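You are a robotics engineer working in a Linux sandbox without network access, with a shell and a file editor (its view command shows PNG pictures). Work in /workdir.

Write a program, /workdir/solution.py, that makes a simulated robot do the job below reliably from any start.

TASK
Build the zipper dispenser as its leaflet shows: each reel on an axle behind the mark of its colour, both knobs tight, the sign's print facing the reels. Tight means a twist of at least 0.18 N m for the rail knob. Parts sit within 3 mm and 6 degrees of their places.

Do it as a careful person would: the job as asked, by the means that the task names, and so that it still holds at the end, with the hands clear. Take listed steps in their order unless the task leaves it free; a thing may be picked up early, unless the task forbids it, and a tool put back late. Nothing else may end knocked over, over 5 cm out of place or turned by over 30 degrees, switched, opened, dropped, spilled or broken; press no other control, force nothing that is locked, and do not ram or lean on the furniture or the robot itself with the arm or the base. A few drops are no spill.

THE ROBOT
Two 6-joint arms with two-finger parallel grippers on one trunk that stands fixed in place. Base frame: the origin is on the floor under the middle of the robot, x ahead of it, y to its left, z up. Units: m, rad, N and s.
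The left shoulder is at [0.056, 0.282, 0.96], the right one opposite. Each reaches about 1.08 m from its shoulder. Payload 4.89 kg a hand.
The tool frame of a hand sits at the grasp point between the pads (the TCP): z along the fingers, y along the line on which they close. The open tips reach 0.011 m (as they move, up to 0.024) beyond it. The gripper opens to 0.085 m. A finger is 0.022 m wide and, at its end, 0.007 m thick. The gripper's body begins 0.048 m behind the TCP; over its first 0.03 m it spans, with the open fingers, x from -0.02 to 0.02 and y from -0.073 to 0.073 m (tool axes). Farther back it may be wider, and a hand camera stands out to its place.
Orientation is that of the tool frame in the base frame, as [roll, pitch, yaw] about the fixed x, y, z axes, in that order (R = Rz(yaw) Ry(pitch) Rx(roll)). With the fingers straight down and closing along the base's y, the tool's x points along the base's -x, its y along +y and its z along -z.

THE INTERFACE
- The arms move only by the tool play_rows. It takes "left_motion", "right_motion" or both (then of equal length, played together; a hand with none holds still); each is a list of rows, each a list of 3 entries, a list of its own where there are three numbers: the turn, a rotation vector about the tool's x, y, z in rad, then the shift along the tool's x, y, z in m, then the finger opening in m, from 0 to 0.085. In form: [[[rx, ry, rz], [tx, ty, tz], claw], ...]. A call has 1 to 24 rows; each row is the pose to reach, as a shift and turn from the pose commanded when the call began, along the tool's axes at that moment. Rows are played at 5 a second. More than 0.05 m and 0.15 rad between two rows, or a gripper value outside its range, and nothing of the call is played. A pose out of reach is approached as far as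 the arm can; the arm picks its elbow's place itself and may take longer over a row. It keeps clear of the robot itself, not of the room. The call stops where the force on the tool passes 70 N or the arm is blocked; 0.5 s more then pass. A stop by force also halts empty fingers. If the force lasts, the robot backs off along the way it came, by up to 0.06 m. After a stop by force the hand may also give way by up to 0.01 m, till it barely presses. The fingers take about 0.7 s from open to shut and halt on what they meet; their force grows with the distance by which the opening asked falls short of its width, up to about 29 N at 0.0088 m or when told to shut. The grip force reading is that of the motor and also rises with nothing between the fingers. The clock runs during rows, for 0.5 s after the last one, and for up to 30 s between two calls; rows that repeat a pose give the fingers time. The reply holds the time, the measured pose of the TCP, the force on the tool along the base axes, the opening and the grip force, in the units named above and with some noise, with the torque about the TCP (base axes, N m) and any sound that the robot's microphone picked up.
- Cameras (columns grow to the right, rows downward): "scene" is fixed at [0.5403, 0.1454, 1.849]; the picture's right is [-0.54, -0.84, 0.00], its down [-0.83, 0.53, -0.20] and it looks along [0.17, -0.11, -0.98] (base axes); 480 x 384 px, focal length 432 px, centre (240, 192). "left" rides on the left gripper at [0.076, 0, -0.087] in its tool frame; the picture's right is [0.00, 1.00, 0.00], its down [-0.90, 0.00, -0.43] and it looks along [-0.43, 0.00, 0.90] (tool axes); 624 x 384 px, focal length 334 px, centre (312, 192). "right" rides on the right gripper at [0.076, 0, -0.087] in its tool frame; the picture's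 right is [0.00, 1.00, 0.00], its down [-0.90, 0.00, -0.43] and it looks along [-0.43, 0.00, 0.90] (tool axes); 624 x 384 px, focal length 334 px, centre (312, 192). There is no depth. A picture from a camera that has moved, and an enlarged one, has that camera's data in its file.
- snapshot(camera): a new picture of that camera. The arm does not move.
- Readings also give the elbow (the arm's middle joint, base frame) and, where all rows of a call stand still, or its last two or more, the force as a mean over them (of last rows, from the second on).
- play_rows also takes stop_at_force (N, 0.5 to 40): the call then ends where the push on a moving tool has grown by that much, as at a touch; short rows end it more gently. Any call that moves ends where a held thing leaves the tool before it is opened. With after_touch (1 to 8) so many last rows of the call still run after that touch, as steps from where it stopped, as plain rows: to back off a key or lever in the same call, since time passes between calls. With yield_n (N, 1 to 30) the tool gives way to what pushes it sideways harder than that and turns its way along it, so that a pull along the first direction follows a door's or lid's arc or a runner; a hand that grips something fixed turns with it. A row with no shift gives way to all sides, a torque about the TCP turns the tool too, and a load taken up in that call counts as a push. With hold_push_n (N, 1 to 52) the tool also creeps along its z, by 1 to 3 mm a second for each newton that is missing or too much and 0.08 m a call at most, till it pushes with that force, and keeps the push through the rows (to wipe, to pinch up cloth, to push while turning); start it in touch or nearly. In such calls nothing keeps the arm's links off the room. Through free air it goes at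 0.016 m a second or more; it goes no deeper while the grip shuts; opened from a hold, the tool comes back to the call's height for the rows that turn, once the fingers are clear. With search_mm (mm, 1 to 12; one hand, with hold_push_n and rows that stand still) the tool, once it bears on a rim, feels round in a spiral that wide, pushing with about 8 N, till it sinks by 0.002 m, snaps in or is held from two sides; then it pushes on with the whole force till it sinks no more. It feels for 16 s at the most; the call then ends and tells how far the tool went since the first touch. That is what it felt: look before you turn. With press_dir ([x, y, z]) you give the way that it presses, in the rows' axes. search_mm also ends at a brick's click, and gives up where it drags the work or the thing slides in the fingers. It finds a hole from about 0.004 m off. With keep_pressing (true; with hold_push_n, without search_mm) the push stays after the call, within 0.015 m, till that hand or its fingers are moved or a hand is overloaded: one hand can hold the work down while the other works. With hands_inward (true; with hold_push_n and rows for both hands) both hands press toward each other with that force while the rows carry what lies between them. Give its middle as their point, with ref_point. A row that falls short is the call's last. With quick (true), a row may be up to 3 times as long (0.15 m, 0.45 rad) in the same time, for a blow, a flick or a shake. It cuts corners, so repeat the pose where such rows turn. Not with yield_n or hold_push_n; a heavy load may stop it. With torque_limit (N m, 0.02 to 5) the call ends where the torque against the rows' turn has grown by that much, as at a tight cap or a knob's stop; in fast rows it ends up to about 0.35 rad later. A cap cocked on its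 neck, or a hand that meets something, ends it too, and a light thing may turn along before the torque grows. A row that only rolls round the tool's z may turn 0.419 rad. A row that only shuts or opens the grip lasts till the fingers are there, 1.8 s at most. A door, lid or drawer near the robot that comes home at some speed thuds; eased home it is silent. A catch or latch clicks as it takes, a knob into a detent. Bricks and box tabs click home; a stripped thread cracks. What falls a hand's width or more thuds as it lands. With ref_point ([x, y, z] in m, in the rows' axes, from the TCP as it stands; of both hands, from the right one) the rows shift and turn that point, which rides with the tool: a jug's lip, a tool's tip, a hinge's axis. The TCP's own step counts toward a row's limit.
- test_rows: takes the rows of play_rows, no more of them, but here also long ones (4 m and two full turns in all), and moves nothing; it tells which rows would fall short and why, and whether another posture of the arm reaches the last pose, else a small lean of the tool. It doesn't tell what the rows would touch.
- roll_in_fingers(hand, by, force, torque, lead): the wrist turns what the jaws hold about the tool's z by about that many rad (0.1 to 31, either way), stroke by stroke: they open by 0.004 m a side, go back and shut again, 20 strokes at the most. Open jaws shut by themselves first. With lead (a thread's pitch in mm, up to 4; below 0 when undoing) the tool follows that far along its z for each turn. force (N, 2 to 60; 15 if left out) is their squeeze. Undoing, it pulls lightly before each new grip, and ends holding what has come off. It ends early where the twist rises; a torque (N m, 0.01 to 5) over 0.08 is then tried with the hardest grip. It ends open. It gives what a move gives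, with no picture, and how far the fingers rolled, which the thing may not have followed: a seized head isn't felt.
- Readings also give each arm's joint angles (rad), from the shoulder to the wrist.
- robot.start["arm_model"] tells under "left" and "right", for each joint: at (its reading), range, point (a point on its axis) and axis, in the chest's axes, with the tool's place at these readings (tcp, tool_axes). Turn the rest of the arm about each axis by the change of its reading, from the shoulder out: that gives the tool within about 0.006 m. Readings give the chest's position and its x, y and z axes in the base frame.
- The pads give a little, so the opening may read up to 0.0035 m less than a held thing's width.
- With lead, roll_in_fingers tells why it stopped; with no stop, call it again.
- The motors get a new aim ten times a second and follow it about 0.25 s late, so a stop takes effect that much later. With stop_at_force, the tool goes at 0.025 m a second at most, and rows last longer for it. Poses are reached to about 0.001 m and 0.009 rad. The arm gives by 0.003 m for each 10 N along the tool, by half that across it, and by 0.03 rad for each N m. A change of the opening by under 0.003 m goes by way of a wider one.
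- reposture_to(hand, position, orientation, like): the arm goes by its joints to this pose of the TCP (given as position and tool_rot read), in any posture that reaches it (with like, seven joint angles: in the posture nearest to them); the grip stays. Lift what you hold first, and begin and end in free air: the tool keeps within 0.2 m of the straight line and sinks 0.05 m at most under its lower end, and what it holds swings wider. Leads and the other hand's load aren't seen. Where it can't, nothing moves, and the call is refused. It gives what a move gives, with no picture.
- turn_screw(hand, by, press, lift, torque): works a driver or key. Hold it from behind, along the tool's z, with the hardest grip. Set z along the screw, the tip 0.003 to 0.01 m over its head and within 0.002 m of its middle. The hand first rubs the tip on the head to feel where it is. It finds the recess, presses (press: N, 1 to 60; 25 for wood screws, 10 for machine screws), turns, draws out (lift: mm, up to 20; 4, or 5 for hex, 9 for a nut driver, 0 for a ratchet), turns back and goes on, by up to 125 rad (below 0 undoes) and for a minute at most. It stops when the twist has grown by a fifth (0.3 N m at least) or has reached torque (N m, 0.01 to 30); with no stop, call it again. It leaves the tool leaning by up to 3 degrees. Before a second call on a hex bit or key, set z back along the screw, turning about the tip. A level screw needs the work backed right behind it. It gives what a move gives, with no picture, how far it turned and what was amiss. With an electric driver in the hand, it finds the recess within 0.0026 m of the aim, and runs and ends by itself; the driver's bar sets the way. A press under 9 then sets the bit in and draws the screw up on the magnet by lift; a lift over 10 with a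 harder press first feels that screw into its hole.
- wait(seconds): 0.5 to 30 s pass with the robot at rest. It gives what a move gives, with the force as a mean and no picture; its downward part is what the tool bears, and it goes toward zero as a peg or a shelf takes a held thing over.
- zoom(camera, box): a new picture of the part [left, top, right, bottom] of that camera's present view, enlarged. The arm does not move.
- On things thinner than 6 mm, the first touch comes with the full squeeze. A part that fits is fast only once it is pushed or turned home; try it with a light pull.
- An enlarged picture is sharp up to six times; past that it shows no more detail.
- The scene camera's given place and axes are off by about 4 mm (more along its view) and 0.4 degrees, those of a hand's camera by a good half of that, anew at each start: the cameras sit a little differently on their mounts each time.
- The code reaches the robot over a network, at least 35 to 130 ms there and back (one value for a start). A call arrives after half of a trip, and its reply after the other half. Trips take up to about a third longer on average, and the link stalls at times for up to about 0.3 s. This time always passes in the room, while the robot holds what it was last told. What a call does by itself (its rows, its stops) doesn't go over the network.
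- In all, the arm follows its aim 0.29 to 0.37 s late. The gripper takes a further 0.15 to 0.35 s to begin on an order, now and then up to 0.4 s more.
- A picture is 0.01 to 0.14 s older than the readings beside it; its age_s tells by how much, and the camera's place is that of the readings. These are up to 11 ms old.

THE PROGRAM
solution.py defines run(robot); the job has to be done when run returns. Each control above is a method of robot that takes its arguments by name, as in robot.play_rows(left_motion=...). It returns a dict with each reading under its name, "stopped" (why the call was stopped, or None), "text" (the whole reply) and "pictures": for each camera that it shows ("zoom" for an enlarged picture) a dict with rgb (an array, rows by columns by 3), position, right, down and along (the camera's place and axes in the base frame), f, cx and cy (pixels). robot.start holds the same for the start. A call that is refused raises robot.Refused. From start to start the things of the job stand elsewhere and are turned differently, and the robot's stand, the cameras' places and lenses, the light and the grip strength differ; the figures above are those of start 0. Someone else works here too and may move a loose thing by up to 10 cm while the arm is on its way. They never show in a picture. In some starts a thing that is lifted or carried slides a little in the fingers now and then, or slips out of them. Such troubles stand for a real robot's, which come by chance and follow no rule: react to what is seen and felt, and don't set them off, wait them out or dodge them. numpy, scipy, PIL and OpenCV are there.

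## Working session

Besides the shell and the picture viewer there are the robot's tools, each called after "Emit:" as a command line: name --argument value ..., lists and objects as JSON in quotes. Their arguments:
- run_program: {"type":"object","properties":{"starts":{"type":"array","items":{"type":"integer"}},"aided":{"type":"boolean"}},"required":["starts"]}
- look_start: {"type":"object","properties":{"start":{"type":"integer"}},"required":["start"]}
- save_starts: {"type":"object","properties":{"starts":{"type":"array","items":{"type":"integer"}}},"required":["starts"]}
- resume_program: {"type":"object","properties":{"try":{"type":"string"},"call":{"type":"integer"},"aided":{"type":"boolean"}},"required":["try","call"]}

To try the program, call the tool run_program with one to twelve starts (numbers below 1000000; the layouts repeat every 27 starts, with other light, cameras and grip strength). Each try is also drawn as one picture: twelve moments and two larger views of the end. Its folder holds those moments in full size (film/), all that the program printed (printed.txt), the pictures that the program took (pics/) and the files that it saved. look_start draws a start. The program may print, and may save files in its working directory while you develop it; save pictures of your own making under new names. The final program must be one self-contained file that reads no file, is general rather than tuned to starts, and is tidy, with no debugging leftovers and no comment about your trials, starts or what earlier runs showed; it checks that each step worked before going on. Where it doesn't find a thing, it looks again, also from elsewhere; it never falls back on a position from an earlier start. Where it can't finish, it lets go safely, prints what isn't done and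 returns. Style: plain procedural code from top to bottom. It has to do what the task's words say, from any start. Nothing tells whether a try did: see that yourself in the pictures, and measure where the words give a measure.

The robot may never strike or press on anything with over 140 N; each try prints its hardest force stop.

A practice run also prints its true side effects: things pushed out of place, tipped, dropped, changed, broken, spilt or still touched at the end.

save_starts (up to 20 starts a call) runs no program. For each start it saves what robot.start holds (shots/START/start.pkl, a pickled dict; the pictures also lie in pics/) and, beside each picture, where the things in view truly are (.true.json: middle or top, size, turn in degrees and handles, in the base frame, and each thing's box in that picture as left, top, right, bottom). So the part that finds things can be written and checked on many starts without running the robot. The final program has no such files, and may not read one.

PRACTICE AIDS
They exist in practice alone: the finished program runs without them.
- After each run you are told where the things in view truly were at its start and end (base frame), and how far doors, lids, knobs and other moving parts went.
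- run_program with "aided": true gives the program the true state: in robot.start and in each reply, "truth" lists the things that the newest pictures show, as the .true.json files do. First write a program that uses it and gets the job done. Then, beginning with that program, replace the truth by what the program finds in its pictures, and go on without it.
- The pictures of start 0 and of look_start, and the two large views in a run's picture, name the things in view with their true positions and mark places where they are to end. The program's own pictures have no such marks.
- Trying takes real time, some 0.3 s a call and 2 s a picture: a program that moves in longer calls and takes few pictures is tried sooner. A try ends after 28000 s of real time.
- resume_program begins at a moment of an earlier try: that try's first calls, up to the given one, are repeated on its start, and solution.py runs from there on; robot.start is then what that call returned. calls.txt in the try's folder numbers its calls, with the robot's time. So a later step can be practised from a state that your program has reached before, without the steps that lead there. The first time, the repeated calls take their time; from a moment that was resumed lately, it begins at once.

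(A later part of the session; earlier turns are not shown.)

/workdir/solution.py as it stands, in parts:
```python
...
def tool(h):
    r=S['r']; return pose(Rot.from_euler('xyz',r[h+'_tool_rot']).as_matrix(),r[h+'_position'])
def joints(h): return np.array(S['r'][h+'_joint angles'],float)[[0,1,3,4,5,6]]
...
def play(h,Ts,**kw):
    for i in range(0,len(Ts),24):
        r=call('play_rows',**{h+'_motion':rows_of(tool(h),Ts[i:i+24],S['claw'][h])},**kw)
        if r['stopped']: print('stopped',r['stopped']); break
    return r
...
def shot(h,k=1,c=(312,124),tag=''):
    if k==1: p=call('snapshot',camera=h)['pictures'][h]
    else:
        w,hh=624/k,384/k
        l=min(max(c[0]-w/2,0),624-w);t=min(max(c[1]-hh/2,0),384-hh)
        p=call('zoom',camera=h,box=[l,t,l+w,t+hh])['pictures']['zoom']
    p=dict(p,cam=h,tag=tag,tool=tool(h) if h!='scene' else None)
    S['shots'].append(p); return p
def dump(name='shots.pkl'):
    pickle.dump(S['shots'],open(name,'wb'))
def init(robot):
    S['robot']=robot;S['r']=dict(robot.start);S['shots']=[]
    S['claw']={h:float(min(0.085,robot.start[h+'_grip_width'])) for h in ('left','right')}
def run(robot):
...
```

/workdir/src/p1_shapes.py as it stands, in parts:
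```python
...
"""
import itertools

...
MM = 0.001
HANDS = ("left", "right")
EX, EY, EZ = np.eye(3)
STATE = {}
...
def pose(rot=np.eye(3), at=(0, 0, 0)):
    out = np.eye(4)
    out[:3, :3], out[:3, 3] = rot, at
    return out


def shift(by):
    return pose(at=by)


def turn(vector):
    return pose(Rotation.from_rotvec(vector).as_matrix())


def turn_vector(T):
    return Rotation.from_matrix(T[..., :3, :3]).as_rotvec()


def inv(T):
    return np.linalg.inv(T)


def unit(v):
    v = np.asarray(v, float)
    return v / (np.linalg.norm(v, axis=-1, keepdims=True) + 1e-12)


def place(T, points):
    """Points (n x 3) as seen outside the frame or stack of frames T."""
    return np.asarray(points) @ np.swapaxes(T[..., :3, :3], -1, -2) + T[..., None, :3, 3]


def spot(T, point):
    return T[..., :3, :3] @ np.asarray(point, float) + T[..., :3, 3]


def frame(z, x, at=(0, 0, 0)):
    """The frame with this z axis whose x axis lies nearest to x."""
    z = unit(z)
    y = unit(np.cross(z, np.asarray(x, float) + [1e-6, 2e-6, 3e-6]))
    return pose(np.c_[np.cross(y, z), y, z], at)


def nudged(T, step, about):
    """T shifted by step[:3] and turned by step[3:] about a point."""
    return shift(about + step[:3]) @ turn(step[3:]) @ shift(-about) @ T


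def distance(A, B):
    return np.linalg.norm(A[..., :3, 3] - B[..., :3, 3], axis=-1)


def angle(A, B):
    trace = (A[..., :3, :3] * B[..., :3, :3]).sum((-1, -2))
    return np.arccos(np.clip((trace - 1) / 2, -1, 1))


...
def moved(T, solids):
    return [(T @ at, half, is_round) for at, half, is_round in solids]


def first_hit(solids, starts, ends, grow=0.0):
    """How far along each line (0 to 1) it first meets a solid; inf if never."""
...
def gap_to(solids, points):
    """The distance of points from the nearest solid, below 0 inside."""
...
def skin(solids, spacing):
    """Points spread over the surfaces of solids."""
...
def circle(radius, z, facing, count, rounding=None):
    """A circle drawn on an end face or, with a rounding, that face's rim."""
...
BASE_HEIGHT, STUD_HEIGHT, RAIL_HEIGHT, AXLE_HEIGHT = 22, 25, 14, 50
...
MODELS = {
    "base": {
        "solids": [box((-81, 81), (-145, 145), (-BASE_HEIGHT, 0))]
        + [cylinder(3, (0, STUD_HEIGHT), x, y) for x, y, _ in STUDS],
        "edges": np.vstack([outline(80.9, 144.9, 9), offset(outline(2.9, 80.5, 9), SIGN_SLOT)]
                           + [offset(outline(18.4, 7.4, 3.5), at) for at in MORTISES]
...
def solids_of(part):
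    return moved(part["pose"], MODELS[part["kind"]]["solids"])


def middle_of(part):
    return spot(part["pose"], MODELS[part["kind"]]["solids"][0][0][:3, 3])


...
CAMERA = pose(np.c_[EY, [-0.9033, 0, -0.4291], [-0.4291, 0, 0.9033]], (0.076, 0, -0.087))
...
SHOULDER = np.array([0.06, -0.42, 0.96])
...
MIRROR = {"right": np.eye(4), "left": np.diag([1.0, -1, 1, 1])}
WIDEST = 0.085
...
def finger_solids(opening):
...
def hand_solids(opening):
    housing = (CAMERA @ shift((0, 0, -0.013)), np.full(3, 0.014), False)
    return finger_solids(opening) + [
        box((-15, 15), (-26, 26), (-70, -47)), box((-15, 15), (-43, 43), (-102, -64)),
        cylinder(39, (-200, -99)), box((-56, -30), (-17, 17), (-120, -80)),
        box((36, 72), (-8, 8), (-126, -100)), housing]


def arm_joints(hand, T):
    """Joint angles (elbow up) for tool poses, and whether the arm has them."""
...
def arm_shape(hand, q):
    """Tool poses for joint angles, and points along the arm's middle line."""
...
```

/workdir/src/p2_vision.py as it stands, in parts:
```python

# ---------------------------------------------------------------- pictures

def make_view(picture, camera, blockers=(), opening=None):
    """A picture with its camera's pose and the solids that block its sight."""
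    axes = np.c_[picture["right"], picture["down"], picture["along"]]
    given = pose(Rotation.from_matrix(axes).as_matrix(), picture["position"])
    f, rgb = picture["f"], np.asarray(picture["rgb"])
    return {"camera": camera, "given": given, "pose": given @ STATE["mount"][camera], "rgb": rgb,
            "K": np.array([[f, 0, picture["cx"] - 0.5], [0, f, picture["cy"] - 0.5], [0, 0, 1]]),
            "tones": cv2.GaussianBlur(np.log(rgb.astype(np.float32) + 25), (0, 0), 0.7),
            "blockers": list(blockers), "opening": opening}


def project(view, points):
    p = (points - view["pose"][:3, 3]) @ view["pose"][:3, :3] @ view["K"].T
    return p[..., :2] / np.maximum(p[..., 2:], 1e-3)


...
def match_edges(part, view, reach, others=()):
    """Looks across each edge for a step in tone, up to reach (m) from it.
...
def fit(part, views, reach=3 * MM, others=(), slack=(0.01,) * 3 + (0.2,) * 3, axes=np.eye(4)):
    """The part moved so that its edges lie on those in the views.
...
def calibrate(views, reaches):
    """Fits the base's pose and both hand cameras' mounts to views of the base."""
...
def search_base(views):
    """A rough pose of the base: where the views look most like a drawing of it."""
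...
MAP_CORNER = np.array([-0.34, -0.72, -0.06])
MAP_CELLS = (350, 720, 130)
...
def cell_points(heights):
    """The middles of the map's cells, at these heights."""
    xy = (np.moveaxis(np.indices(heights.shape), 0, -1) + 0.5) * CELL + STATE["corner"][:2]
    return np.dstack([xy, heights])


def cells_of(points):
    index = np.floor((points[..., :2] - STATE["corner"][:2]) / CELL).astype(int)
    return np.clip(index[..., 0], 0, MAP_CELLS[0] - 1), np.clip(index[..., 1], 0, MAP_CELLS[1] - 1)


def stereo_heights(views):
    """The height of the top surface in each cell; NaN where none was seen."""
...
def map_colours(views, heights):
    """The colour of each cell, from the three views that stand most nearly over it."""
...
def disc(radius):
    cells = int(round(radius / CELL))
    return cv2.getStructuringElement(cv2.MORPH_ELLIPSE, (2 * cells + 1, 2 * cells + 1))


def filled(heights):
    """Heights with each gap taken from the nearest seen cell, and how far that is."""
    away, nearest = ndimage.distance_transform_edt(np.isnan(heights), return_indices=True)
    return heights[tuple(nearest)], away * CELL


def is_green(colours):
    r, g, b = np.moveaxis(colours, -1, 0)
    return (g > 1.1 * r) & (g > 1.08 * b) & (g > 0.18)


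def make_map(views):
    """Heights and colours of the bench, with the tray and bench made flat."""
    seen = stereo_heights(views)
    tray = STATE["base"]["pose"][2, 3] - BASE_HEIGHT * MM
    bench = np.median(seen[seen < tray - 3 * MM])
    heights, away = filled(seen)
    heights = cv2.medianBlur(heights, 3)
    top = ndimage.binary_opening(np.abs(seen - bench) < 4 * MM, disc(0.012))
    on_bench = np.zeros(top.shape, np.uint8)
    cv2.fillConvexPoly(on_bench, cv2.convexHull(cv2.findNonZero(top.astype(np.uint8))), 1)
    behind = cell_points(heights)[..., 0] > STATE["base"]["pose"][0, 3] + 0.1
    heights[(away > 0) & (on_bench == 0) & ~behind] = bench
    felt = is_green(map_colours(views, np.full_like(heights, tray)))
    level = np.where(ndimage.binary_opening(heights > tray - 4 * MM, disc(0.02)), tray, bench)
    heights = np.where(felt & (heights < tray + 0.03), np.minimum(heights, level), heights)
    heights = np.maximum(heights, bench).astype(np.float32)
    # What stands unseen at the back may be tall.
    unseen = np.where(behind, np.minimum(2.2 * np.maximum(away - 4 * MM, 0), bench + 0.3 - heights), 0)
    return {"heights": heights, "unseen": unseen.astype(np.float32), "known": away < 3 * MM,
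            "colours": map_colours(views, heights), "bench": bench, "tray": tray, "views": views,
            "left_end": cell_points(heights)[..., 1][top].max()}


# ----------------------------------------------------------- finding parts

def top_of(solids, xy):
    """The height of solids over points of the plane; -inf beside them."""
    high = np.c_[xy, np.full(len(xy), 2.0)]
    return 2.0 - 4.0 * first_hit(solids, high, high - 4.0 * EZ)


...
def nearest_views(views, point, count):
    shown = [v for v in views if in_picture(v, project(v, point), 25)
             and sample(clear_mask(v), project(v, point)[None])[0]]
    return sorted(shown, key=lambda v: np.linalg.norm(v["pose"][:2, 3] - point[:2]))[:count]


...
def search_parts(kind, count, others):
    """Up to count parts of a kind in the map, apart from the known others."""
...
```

View /tmp/a.png

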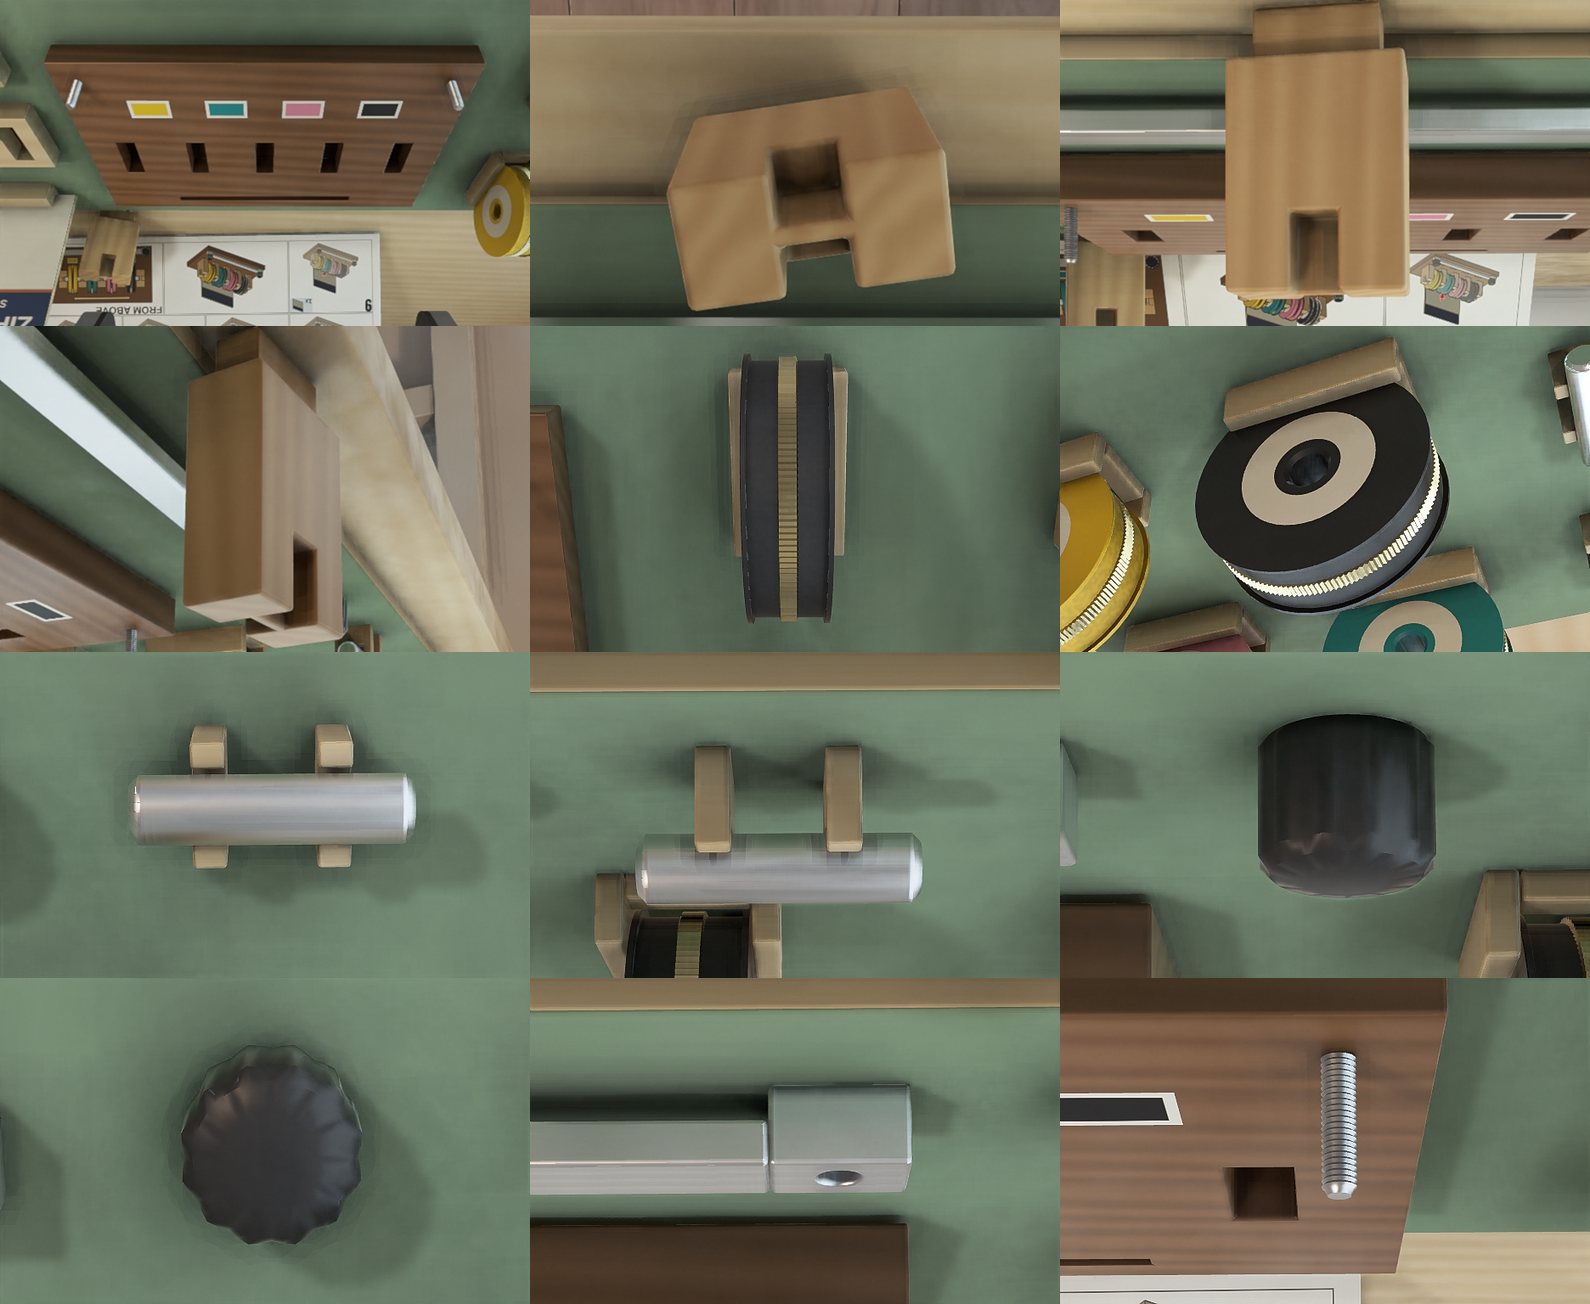

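```bash
cd /workdir/src; python3 - <<'EOF'
s=open('p2_vision.py').read()
a=s.index('def make_map(views):'); b=s.index('# ----------------------------------------------------------- finding parts')
s=s[:a]+'''def hull_of(mask):
    hull = np.zeros(mask.shape, np.uint8)
    cv2.fillConvexPoly(hull, cv2.convexHull(cv2.findNonZero(mask.astype(np.uint8))), 1)
    return hull > 0


def make_map(views):
    """Heights and colours of the bench, with the tray and bench made flat."""
    seen = stereo_heights(views)
    base = STATE["base"]["pose"][:3, 3]
    tray = base[2] - BASE_HEIGHT * MM
    bench = np.median(seen[seen < tray - 3 * MM])
    heights, away = filled(seen)
    heights = cv2.medianBlur(heights, 3)
    x, y, _ = np.moveaxis(cell_points(heights), -1, 0)
    top = ndimage.binary_opening(np.abs(seen - bench) < 4 * MM, disc(0.012))
    behind = x > base[0] + 0.1
    past_edge = ~hull_of(top) & ~behind & (away > 0)
    felt = is_green(map_colours(views, np.full_like(heights, tray)))
    on_tray = hull_of(ndimage.binary_opening(felt & (np.abs(seen - tray) < 3 * MM), disc(0.012)))
    heights = np.where(felt & (heights < tray + 0.03), np.minimum(heights, np.where(on_tray, tray, bench)), heights)
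    heights = np.where(past_edge, bench, np.maximum(heights, bench)).astype(np.float32)
    # What stands unseen at the back may be tall, and a wall may rise where the bench ends.
    unseen = np.where(behind, np.minimum(2.2 * np.maximum(away - 5 * MM, 0), bench + 0.3 - heights), 0)
    unseen[y > y[top].max() - 8 * MM] = 2.0
    return {"heights": heights, "unseen": unseen.astype(np.float32), "known": away < 3 * MM,
            "clutter": np.where((away == 0) | past_edge, heights, np.nan),
            "colours": map_colours(views, heights), "bench": bench, "tray": tray, "views": views}


'''+s[b:]
open('p2_vision.py','w').write(s)
EOF
cat > p3_motion.py <<'EOF'


# --------------------------------------------------------------- obstacles

GAPS = np.array([0, 2, 4, 7, 10, 15]) * MM
ARM_RADIUS = 0.07
HAND_BALLS = np.array([(0, 0, -0.15, 0.05), (0, 0, -0.105, 0.06), (0.07, 0, -0.1, 0.035)]
                      + [(0, s * y, z, 0.04) for s in (1, -1) for y, z in ((0.035, -0.06), (0.02, -0.01))])
DOWN = turn(np.pi * EY)
PARKED = {"left": shift((0.4, 0.3, 1.12)) @ DOWN, "right": shift((0.4, -0.42, 1.12)) @ DOWN}


def tops(solids):
    """A height map of solids alone."""
    heights = np.full(MAP_CELLS[:2], -np.inf, np.float32)
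    points = cell_points(heights)[..., :2]
    for at, half, is_round in solids:
        i, j = cells_of(skin([(at, half, False)], 1.0))
        window = np.s_[i.min():i.max() + 1, j.min():j.max() + 1]
        top = top_of([(at, half, is_round)], points[window].reshape(-1, 2))
        heights[window] = np.maximum(heights[window], top.reshape(heights[window].shape))
    return heights


def adopt(part):
    """Lets a part's model stand for what the map shows there."""
    covered = np.isfinite(tops(solids_of(part))).astype(np.uint8)
    STATE["map"]["clutter"][cv2.dilate(covered, disc(8 * MM)) > 0] = np.nan
    STATE["parts"].append(part)


def all_solids(without=()):
    return [solid for part in STATE["parts"] if not any(part is w for w in without)
            for solid in solids_of(part)]


def obstacles(without=()):
    """Height maps of all things but these parts, grown by each gap and by the arm's radius."""
    heights = filled(STATE["map"]["clutter"])[0] + STATE["map"]["unseen"]
    heights = np.maximum(heights, tops(all_solids(without))).astype(np.float32)
    return [cv2.dilate(heights, disc(gap)) + 0.75 * gap for gap in (*GAPS, ARM_RADIUS)]


@functools.lru_cache(None)
def hand_points(opening_mm):
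    solids = hand_solids(opening_mm * MM)
    points = np.vstack([skin(solids[:12], 0.008), skin(solids[12:], 0.013)])
    return points[gap_to(solids, points) > -2 * MM].astype(np.float32)


def balls(hand, poses):
    """Spheres that cover an arm: middles for each tool pose, and radii."""
    links = arm_shape(hand, arm_joints(hand, poses)[0])[1]
    radii = np.r_[np.full(links.shape[-2], ARM_RADIUS), HAND_BALLS[:, 3]]
    return np.concatenate([links, place(poses, HAND_BALLS[:, :3])], -2), radii


def clearance(hand, poses, opening, field, beside, load=np.zeros((0, 3))):
    """The gap that hand and load keep at each tool pose; -1 where the arm can't be there.

    beside holds the poses of the other hand.
    """
    flat = poses.reshape(-1, 4, 4)
    gaps = np.where(arm_joints(hand, flat)[1], GAPS[-1], -1.0)
    points = np.vstack([hand_points(round(opening / MM)), load]).astype(np.float32)
    theirs, their_radii = balls(other(hand), np.array(beside))
    reached = np.nonzero(gaps > 0)[0]
    for chunk in np.array_split(reached, len(reached) // 300 + 1):
        middles, radii = balls(hand, flat[chunk])
        links = middles[:, :-len(HAND_BALLS)]
        apart = np.linalg.norm(middles[:, :, None, None] - theirs, axis=-1) - radii[:, None, None] - their_radii
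        free = np.all(apart > 0.015, (1, 2, 3)) & np.all(links[..., 2] > field[-1][cells_of(links)], 1)
        gaps[chunk[~free]] = -1
        cloud = place(flat[chunk[free]].astype(np.float32), points)
        owner, cloud = np.repeat(chunk[free], len(points)), cloud.reshape(-1, 3)
        for level in range(len(GAPS))[::-1]:
            close = cloud[:, 2] < field[level][cells_of(cloud)]
            owner, cloud = owner[close], cloud[close]
            gaps[owner] = GAPS[level - 1] if level else -1
    return gaps.reshape(poses.shape[:-2])


# ------------------------------------------------------------------ motion

class Trouble(Exception):
    """A step went wrong; the bench is looked over before the next try."""


def other(hand):
    return HANDS[1 - HANDS.index(hand)]


def call(name, **arguments):
    reply = getattr(STATE["robot"], name)(**arguments)
    STATE["readings"].update(reply)
    for hand, part in STATE["held"].items():
        part["pose"] = tool(hand) @ part["grip"]
    return reply


def reading(hand, name):
    return np.array(STATE["readings"][f"{hand}_{name}"], float)


def tool(hand):
    return pose(Rotation.from_euler("xyz", reading(hand, "tool_rot")).as_matrix(), reading(hand, "position"))


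def play(hand, poses, **options):
    """Moves a hand through poses; tells why it stopped short, if it did."""
    for first in range(0, len(poses), 22):
        steps = inv(tool(hand)) @ np.array(poses[first:first + 22])
        rows = [[spin.tolist(), step.tolist(), float(STATE["claw"][hand])]
                for spin, step in zip(turn_vector(steps), steps[:, :3, 3])]
        stopped = call("play_rows", **{f"{hand}_motion": rows}, **options)["stopped"]
        if stopped:
            return stopped
    return None


def set_claw(hand, opening):
    STATE["claw"][hand] = min(opening, WIDEST)
    play(hand, [tool(hand)] * 3)
    return float(reading(hand, "grip_width"))


def glide(A, B, stride, long_way=False):
    """Poses along the line from A to B; the closing line's slope changes evenly."""
    a, b = (Rotation.from_matrix((T @ DOWN)[:3, :3]).as_euler("ZXY") for T in (A, B))
    change = (b - a + np.pi) % (2 * np.pi) - np.pi
    change[0] -= long_way * np.sign(change[0]) * 2 * np.pi
    spin = np.hypot(np.hypot(change[0], change[2]), change[1]) + 0.5 * min(abs(change[0]), abs(change[2]))
    count = int(np.ceil(max(distance(A, B) / stride, spin / (3 * stride), 1)))
    t = np.cumsum([0.35, 0.7] + [1] * (count - 2) + [0.7, 0.35] if count > 1 else [1.0])
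    t = t[:, None] / t[-1]
    poses = np.tile(np.eye(4), (len(t), 1, 1))
    poses[:, :3, :3] = Rotation.from_euler("ZXY", a + t * change).as_matrix()
    poses[:, :3, 3] = A[:3, 3] + t * (B - A)[:3, 3]
    return poses @ DOWN


def raised(hand, T, height):
    """T higher up, drawn in toward the shoulder as far as the arm needs."""
    inward = unit((spot(MIRROR[hand], SHOULDER) - T[:3, 3]) * (1, 1, 0))
    poses = np.array([shift(height * (EZ + k * inward)) @ T for k in (0, 0.15, 0.3, 0.5, 0.8)])
    return poses[arm_joints(hand, poses)[1].argmax()]


def route(hand, start, goal, field):
    """The legs of a free path: up, across and down; None if there is none."""
    part = STATE["held"].get(hand)
    load = skin(moved(part["grip"], MODELS[part["kind"]]["solids"]), 0.008) if part else np.zeros((0, 3))
    width = part["width"] if part else max(STATE["claw"][hand], float(reading(hand, "grip_width")))
    beside = [tool(other(hand))]

    def is_free(A, B, least, long_way=False):
        poses = glide(A, B, 0.012, long_way)
        q = arm_joints(hand, np.concatenate([[A], poses]))[0]
        return (np.abs(np.diff(q, axis=0)).max() < 0.3
                and clearance(hand, poses, width, field, beside, load).min() >= least)

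    ends = []
    for T in (start, goal):
        here = clearance(hand, T, width, field, beside, load)
        tops_of_leg = [(h, raised(hand, T, h)) for h in (0, 0.015, 0.03, 0.05, 0.08, 0.12, 0.17)]
        ends.append([(h, top) for h, top in tops_of_leg if is_free(T, top, min(here, 4 * MM))
                     and clearance(hand, top, width, field, beside, load) >= 0.01])
    for (h1, A), (h2, B) in sorted(itertools.product(*ends), key=lambda pair: pair[0][0] + pair[1][0]):
        for long_way in (False, True):
            if is_free(A, B, 0.01, long_way):
                return [(start, A, False)] * (h1 > 0) + [(A, B, long_way)] + [(B, goal, False)] * (h2 > 0)
    return None


def travel(hand, goal, field=None):
    """Takes a hand to a pose through free air; False if no path is found."""
    field = field or obstacles([STATE["held"].get(hand)])
    legs = route(hand, tool(hand), goal, field)
    if legs is None and other(hand) not in STATE["held"] and not is_parked(other(hand)):
        park(other(hand))
        legs = route(hand, tool(hand), goal, field)
    for ahead in (0.05, 0.2, 0.35):
        if legs is None:
            between = shift((ahead, 0, 0)) @ PARKED[hand]
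            halves = route(hand, tool(hand), between, field), route(hand, between, goal, field)
            legs = halves[0] + halves[1] if all(halves) else None
    if legs is None:
        return False
    stride = 0.035 if hand in STATE["held"] else 0.045
    poses = [T for A, B, long_way in legs for T in [*glide(A, B, stride, long_way), B]]
    stopped = play(hand, poses)
    if stopped:
        raise Trouble(f"the {hand} arm stopped on its way: {stopped}")
    return True


def is_parked(hand):
    return distance(tool(hand), PARKED[hand]) < 0.01 and angle(tool(hand), PARKED[hand]) < 0.1


def park(hand):
    if not is_parked(hand):
        legs = route(hand, tool(hand), PARKED[hand], obstacles([STATE["held"].get(hand)]))
        if legs is None or play(hand, [T for A, B, way in legs for T in [*glide(A, B, 0.045, way), B]]):
            raise Trouble(f"the {hand} arm can't get out of the way")


def go_straight(hand, goal, stride=0.02, **options):
    return play(hand, [*glide(tool(hand), goal, stride), goal], **options)


def settle(hand, goal):
    """Brings a hand that is near a pose exactly there."""
    for _ in range(3):
        if distance(tool(hand), goal) > 0.25 * MM or angle(tool(hand), goal) > 0.002:
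            stopped = go_straight(hand, goal, 0.01)
            if stopped:
                raise Trouble(f"the {hand} arm stopped: {stopped}")


# ----------------------------------------------------------------- looking

def picture(hand, point=None, width=None):
    """A view by a hand's camera, enlarged to show that width (m) round a point."""
    if point is None:
        shot = call("snapshot", camera=hand)["pictures"][hand]
    else:
        lens = {"pose": tool(hand) @ CAMERA @ STATE["mount"][hand], "K": STATE["lens"][hand]["K"]}
        whole = np.array(STATE["lens"][hand]["rgb"].shape[1::-1], float)
        wanted = width * lens["K"][0, 0] / spot(inv(lens["pose"]), point)[2]
        size = whole * np.clip(wanted / whole[0], 1 / 6, 0.95)
        corner = np.clip(project(lens, point) - size / 2, 0, whole - size)
        shot = call("zoom", camera=hand, box=np.r_[corner, corner + size].tolist())["pictures"]["zoom"]
    opening = float(reading(hand, "grip_width"))
    blockers = moved(tool(hand), finger_solids(opening))
    blockers += moved(tool(other(hand)), hand_solids(float(reading(other(hand), "grip_width"))))
    return make_view(shot, hand, blockers, opening)


def poses_that_show(eyes, point, dip=0.2):
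    """For each camera place, 24 tool poses that show a point above the fingers."""
    rolls = np.array([turn(a * EZ) @ turn(-dip * EX) @ inv(CAMERA) for a in np.arange(24) * np.pi / 12])
    return np.array([frame(point - eye, EX, eye) @ rolls for eye in eyes])


def go_to_best(hand, poses, costs, beside=None, roll=None):
    """Moves a hand to the cheapest of these poses that is free; False if none is."""
    field = obstacles([STATE["held"].get(hand)])
    beside = beside or [PARKED[other(hand)]]
    q = arm_joints(hand, poses)[0]
    now = arm_joints(hand, tool(hand))[0]
    now[5] = now[5] if roll is None else roll
    costs = (costs + 0.2 * np.abs(q - now).sum(-1)).ravel()
    poses = poses.reshape(-1, 4, 4)
    free = np.nonzero(clearance(hand, poses, STATE["claw"][hand], field, beside) >= GAPS[-1])[0]
    return any(travel(hand, poses[n], field) for n in free[np.argsort(costs[free])][:4])


def look(hand, points, width, without=(), earlier=(), slant=0.6, busy=None):
    """A view of points from where they show well, apart from earlier views; None if there is none.

    busy holds the poses of the other hand, if that is to stay where it is.
    """
    middle = points.mean(0)
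    tilt, around = (a.ravel() for a in np.meshgrid((0.25, 0.5, 0.75, 1.0, 1.2), np.arange(16) * np.pi / 8))
    ways = np.c_[np.sin(tilt) * np.cos(around), np.sin(tilt) * np.sin(around), np.cos(tilt)]
    eyes = middle + 0.24 * ways
    sight = points[:, None] + np.geomspace(0.03, 0.9, 40)[:, None] * (eyes[:, None] - points)[:, :, None]
    hidden = np.any(sight[..., 2] < obstacles([*without, *STATE["held"].values()])[0][cells_of(sight)], -1)
    if busy:
        blockers = moved(busy[0], hand_solids(float(reading(other(hand), "grip_width"))))
        hidden |= np.array([np.isfinite(first_hit(blockers, points, eye)) for eye in eyes])
    costs = 4 * hidden.mean(1) + 1.5 * np.abs(tilt - slant)
    for view in earlier:
        costs += 3 * (ways @ unit(view["pose"][:3, 3] - middle)) ** 2
    if go_to_best(hand, poses_that_show(eyes, middle), costs[:, None], busy):
        return picture(hand, middle, width)
    return None


def nearer_hand(point):
    return min(HANDS, key=lambda hand: np.linalg.norm(spot(MIRROR[hand], SHOULDER) - point))
EOF
cat > p4_survey.py <<'EOF'


# --------------------------------------------------------------- surveying

COUNTS = {"sign": 1, "reel": 4, "rail": 1, "upright": 5, "axle": 4, "knob": 2}


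def blank_map(base):
    """Until the bench is mapped, the arms keep high above it and the left one keeps in."""
    STATE["corner"] = base + MAP_CORNER
    heights = np.full(MAP_CELLS[:2], base[2] + 0.145, np.float32)
    x, y, _ = np.moveaxis(cell_points(heights), -1, 0)
    unseen = np.clip(2 * (x - base[0] - 0.2), 0, 0.11) + 2.0 * (y > 0.14 - SHOULDER[1])
    STATE["map"], STATE["parts"] = {"clutter": heights, "unseen": unseen}, []


def find_base(views):
    """Locates the base in these views, then from close by, and calibrates the cameras on it."""
    score, T = search_base(views)
    if score < 0.3:
        return False
    STATE["base"], middle = {"kind": "base", "pose": T}, T[:3, 3]
    blank_map(middle)
    views = []
    for hand in HANDS:
        for eye, roll in (((-0.2, -0.05, 0.28), 0), ((-0.05, -0.2, 0.28), -1.5), ((-0.02, -0.05, 0.33), -2.8),
                          ((-0.12, -0.12, 0.3), 1.5), ((0, -0.1, 0.32), 2.8), ((-0.2, 0.08, 0.28), 0.5)):
            eyes = middle + np.outer((1, 1.15), spot(MIRROR[hand], eye))
            if go_to_best(hand, poses_that_show(eyes, middle), np.array([[0], [0.2]]), roll=roll):
                views.append(picture(hand, middle, 0.42))
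        park(hand)
    STATE["base views"] = views
    return len(views) > 5 and calibrate(views, np.array([8, 8, 6, 5, 4, 3, 2, 1.5, 1, 1]) * MM) > 0.5


def sweep(hand, rows):
    """Pictures from a grid over the bench, its rows running out as far as the arm reaches."""
    base, field, views = STATE["base"]["pose"][:3, 3], obstacles(), []
    for n, y in enumerate(rows):
        def poses_at(x):
            return poses_that_show([base + (x, y, 0.35)], base + (0.85 * x, y, 0), 0.1)

        reached = [x for x in np.arange(-0.2, 0.251, 0.025) if np.any(
            clearance(hand, poses_at(x), 0, field, [PARKED[other(hand)]]) >= GAPS[-1])]
        if reached:
            count = int(np.ceil((reached[-1] - reached[0]) / 0.125)) + 1
            for x in np.linspace(reached[0], reached[-1], count)[::(-1) ** n]:
                if go_to_best(hand, poses_at(x), 0):
                    views.append(picture(hand))
    park(hand)
    return views


def survey():
    """Maps the bench and finds the parts that aren't in place yet."""
    placed = [part for part in STATE["parts"] if part.get("placed")]
    blank_map(STATE["base"]["pose"][:3, 3])
    for hand in HANDS:
        set_claw(hand, 0)
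    views = sweep("right", np.arange(-0.55, 0.01, 0.11)) + sweep("left", np.arange(0.07, 0.42, 0.11))
    if not placed:
        calibrate(views + STATE["base views"], np.array([1.5, 1, 1, 1]) * MM)
    STATE["map"], STATE["doubtful"] = make_map(views), []
    for part in [STATE["base"]] + placed:
        adopt(part)
    for kind, count in COUNTS.items():
        count -= sum(part["kind"] == kind for part in placed)
        for rank, part in enumerate(search_parts(kind, count + 2, STATE["parts"]) if count else []):
            part["views"] = nearest_views(views, middle_of(part), 8)
            refuted = any(k == kind and np.linalg.norm(at - middle_of(part)) < 0.01 for k, at in STATE["refuted"])
            if rank < count and part["support"] > 0.5 and not refuted:
                adopt(part)
            else:
                STATE["doubtful"].append(part)


def inspect(part):
    """Fits a part to close views; False if it isn't there."""
    hand, others = nearer_hand(middle_of(part)), all_solids([part])
    points = skin(solids_of(part), 0.012)
    points = points[points[:, 2] >= middle_of(part)[2]]
    points = points[::len(points) // 60 + 1]
    width = 0.05 + 1.7 * np.ptp(points, axis=0).max()
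    views, best = [], dict(part, support=0)
    for count in range(1, 4):
        view = look(hand, points, width, [part], views) or look(other(hand), points, width, [part], views)
        views += [view] if view else []
        if count > 1 and views:
            best = fit(part, views, 3 * MM, others)
            steps = np.random.default_rng(0).normal(size=(24, 6)) * ((0.004,) * 3 + (0.1,) * 3)
            for step in steps if best["support"] < 0.7 else ():
                guess = dict(part, pose=nudged(part["pose"], step, middle_of(part)))
                best = max(best, fit(guess, views, 4 * MM, others), key=lambda p: p["support"])
            if best["support"] > 0.6:
                break
    if best["support"] < 0.5:
        STATE["refuted"].append((part["kind"], middle_of(part)))
        return False
    part.update(best, views=views)
    return True
EOF
sed -i 's/^import itertools$/import functools\nimport itertools/' p1_shapes.py
cat > ../dev/tail_common.py <<'EOF'


# ======================= development only
import pickle, time, os, sys
np.set_printoptions(precision=1,suppress=True,linewidth=200)
DEV={'calls':0,'t0':time.time(),'n':0}
_call=call
def call(name,**kw):
    DEV['calls']+=1
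    r=_call(name,**kw)
    if r.get('stopped'): print(f"   [{DEV['calls']}] {name} stopped:",r['stopped'][:170])
    if 'truth' in r: DEV['truth']=r['truth']
    return r
def log(*a): print(f"[{DEV['calls']} t={STATE['readings'].get('t',0):.0f} real={time.time()-DEV['t0']:.0f}]",*a,flush=True)
class Pk(pickle.Pickler):
    def persistent_id(self,o):
        if isinstance(o,dict) and 'tones' in o:
            if 'file' not in o:
                DEV['n']+=1;o['file']=f"{DEV['dir']}/v{DEV['calls']}_{DEV['n']}.pkl"
                pickle.dump({k:v for k,v in o.items() if k!='tones'},open(os.path.basename(o['file']),'wb'))
            return o['file']
        if o is STATE.get('robot'): return 'robot'
class Uk(pickle.Unpickler):
    memo_={}
    def persistent_load(self,f):
        if f=='robot': return None
        if f not in self.memo_:
            v=pickle.load(open(f,'rb'));v['tones']=cv2.GaussianBlur(np.log(v['rgb'].astype(np.float32)+25),(0,0),0.7);self.memo_[f]=v
        return self.memo_[f]
def checkpoint(tag):
    with open(f"ck_{DEV['calls']}_{tag}.pkl",'wb') as f: Pk(f).dump(STATE)
    log('checkpoint',tag)
def restore(path,robot=None):
    STATE.clear();STATE.update(Uk(open(path,'rb')).load());STATE['robot']=robot
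    DEV['calls']=int(os.path.basename(path).split('_')[1])
    if robot is not None: STATE['readings'].update(robot.start)
def show(part): 
    T=part['pose'];return f"{part['kind']} {middle_of(part)*1000} tilt {np.degrees(np.arccos(np.clip(T[2,2],-1,1))):.1f} yaw {np.degrees(np.arctan2(T[1,0],T[0,0])):.1f} sup {part.get('support',0):.2f}"
def overlay(name,views,parts,others=()):
    ims=[]
    for view in views:
        im=view['rgb'].copy()
        for part in parts:
            pts,miss,_,pix,found=match_edges(part,view,1.2*MM,list(others)+[s for p in parts if p is not part for s in solids_of(p)])
            ok=found&(np.abs(miss)<np.hypot(0.7*pix,0.35*MM))
            for p,o in zip(project(view,pts),ok): cv2.circle(im,tuple(int(round(x*16)) for x in p),22,(0,255,0) if o else (255,0,0),-1,cv2.LINE_AA,4)
        ims.append(im)
    cv2.imwrite(f"o{DEV['calls']:04d}_{name}.jpg",np.hstack(ims)[...,::-1])
EOF
cat > ../dev/tail_probe.py <<'EOF'
def run(robot):
    print(os.getcwd(), os.listdir('.'), os.path.exists('/workdir/dev/st_0.pkl'), os.path.exists('/workdir/runs'), os.cpu_count())
    print(robot.start.keys())
    try: print(os.listdir('/workdir'))
    except Exception as e: print(e)
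    r=robot.wait(seconds=0.5); print(r.keys()); print(r['text'])
EOF
cat > ../build.sh <<'EOF'
#!/bin/bash
cd /workdir
if [ -z "$1" ]; then cat src/p*.py > solution.py; else cat src/p*.py dev/tail_common.py "$@" > solution.py; fi
python3 -m py_compile solution.py && wc -l solution.py
EOF
chmod +x ../build.sh; ../build.sh dev/tail_probe.py
```

```text
1265 solution.py
```

Emit:
run_program --starts '[0]' --aided true

```text
start 0: the program ran to its end; ended at 1 s after 1 calls; force stops 0; side effects: none; picture: runs/006_start0/film.png
truly, at the start (base frame, m): slotted upright middle [0.724, -0.367, 0.781], turned 57.0 degrees; slotted upright middle [0.813, -0.349, 0.781], turned 94.0 degrees; slotted upright middle [0.938, -0.091, 0.781], turned -18.0 degrees; slotted upright middle [0.608, 0.055, 0.781], turned 8.0 degrees; slotted upright middle [0.647, -0.321, 0.79], turned 159.0 degrees; reel axle middle [0.653, 0.408, 0.767], turned 180.0 degrees; black zipper tape reel middle [0.744, 0.298, 0.791], turned 180.0 degrees; reel axle middle [0.653, 0.318, 0.767], turned 180.0 degrees; pink zipper tape reel middle [0.863, 0.418, 0.791], turned 180.0 degrees; reel axle middle [0.647, -0.142, 0.767], turned 180.0 degrees; teal zipper tape reel middle [0.745, 0.418, 0.791], turned 180.0 degrees; reel axle middle [0.647, -0.232, 0.767], turned 180.0 degrees; yellow zipper tape reel middle [0.862, 0.298, 0.791], turned 180.0 degrees; guide rail middle [0.657, 0.073, 0.756], turned -90.0 degrees; header sign middle [0.894, -0.197, 0.828], turned -90.0 degrees; rail knob middle [0.654, 0.253, 0.759], turned -90.0 degrees
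truly, at the end (base frame, m): slotted upright middle [0.724, -0.367, 0.781], turned 57.0 degrees; slotted upright middle [0.813, -0.349, 0.781], turned 94.0 degrees; slotted upright middle [0.938, -0.091, 0.781], turned -18.0 degrees; slotted upright middle [0.608, 0.055, 0.781], turned 8.0 degrees; slotted upright middle [0.647, -0.321, 0.79], turned 159.0 degrees; reel axle middle [0.653, 0.408, 0.767], turned 180.0 degrees; black zipper tape reel middle [0.744, 0.298, 0.791], turned 180.0 degrees; reel axle middle [0.653, 0.318, 0.767], turned 180.0 degrees; pink zipper tape reel middle [0.863, 0.418, 0.791], turned 180.0 degrees; reel axle middle [0.647, -0.142, 0.767], turned 180.0 degrees; teal zipper tape reel middle [0.745, 0.418, 0.791], turned 180.0 degrees; reel axle middle [0.647, -0.232, 0.767], turned 180.0 degrees; yellow zipper tape reel middle [0.862, 0.298, 0.791], turned 180.0 degrees; guide rail middle [0.657, 0.073, 0.756], turned -90.0 degrees; header sign middle [0.894, -0.197, 0.828], turned -90.0 degrees; rail knob middle [0.654, 0.253, 0.759], turned -90.0 degrees
/workdir/runs/006_start0 ['.link', 'solution.py', 'printed.txt', 'pics'] True True 2
dict_keys(['stopped', 'text', 't', 'left_position', 'left_tool_rot', 'left_ft_force', 'left_moment', 'left_grip_width', 'left_finger_force', 'left_joint angles', 'left_elbow', 'right_position', 'right_tool_rot', 'right_ft_force', 'right_moment', 'right_grip_width', 'right_finger_force', 'right_joint angles', 'right_elbow', 'chest position', 'chest axes', 'truth', 'pictures', 'arm_model'])
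['src', 'shots', 'solution.py', 'dev', 'tr.py', 'mont.py', 'build.sh', '__pycache__', 'pics', 'start0', 'runs']
dict_keys(['stopped', 'text', 't', 'left_position', 'left_tool_rot', 'left_ft_force', 'left_mean force', 'left_moment', 'left_grip_width', 'left_finger_force', 'left_joint angles', 'left_elbow', 'right_position', 'right_tool_rot', 'right_ft_force', 'right_mean force', 'right_moment', 'right_grip_width', 'right_finger_force', 'right_joint angles', 'right_elbow', 'chest position', 'chest axes', 'truth', 'pictures'])
t: 1.1
left_position: [0.5549, 0.2716, 1.0648]
left_tool_rot: [-3.141, 0.0, 3.142]
left_ft_force: [-0.6, -0.2, 0.4]
left_mean force: [-0.04, -0.03, 0.1]
left_moment: [-0.01, -0.01, 0.0]
left_grip_width: 0.0853
left_finger_force: 0.0
left_joint angles: [0.028, 0.035, 0.0, 1.737, 1.772, 1.571, 0.028]
left_elbow: [0.0727, 0.4111, 1.384]
right_position: [0.5461, -0.126, 1.0684]
right_tool_rot: [3.14, 0.0, 3.14]
right_ft_force: [0.6, 0.0, 0.1]
right_mean force: [-0.08, 0.09, -0.01]
right_moment: [0.0, -0.02, -0.02]
right_grip_width: 0.0854
right_finger_force: 0.1
right_joint angles: [0.305, 0.155, 0.0, 1.593, 1.751, 1.571, 0.307]
right_elbow: [0.1198, -0.3936, 1.3794]
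chest position: [0.0, 0.0001, 0.9599]
chest axes: [[1.0, 0.0, 0.0], [0.0, 1.0, 0.0], [0.0, 0.0, 1.0]]
```

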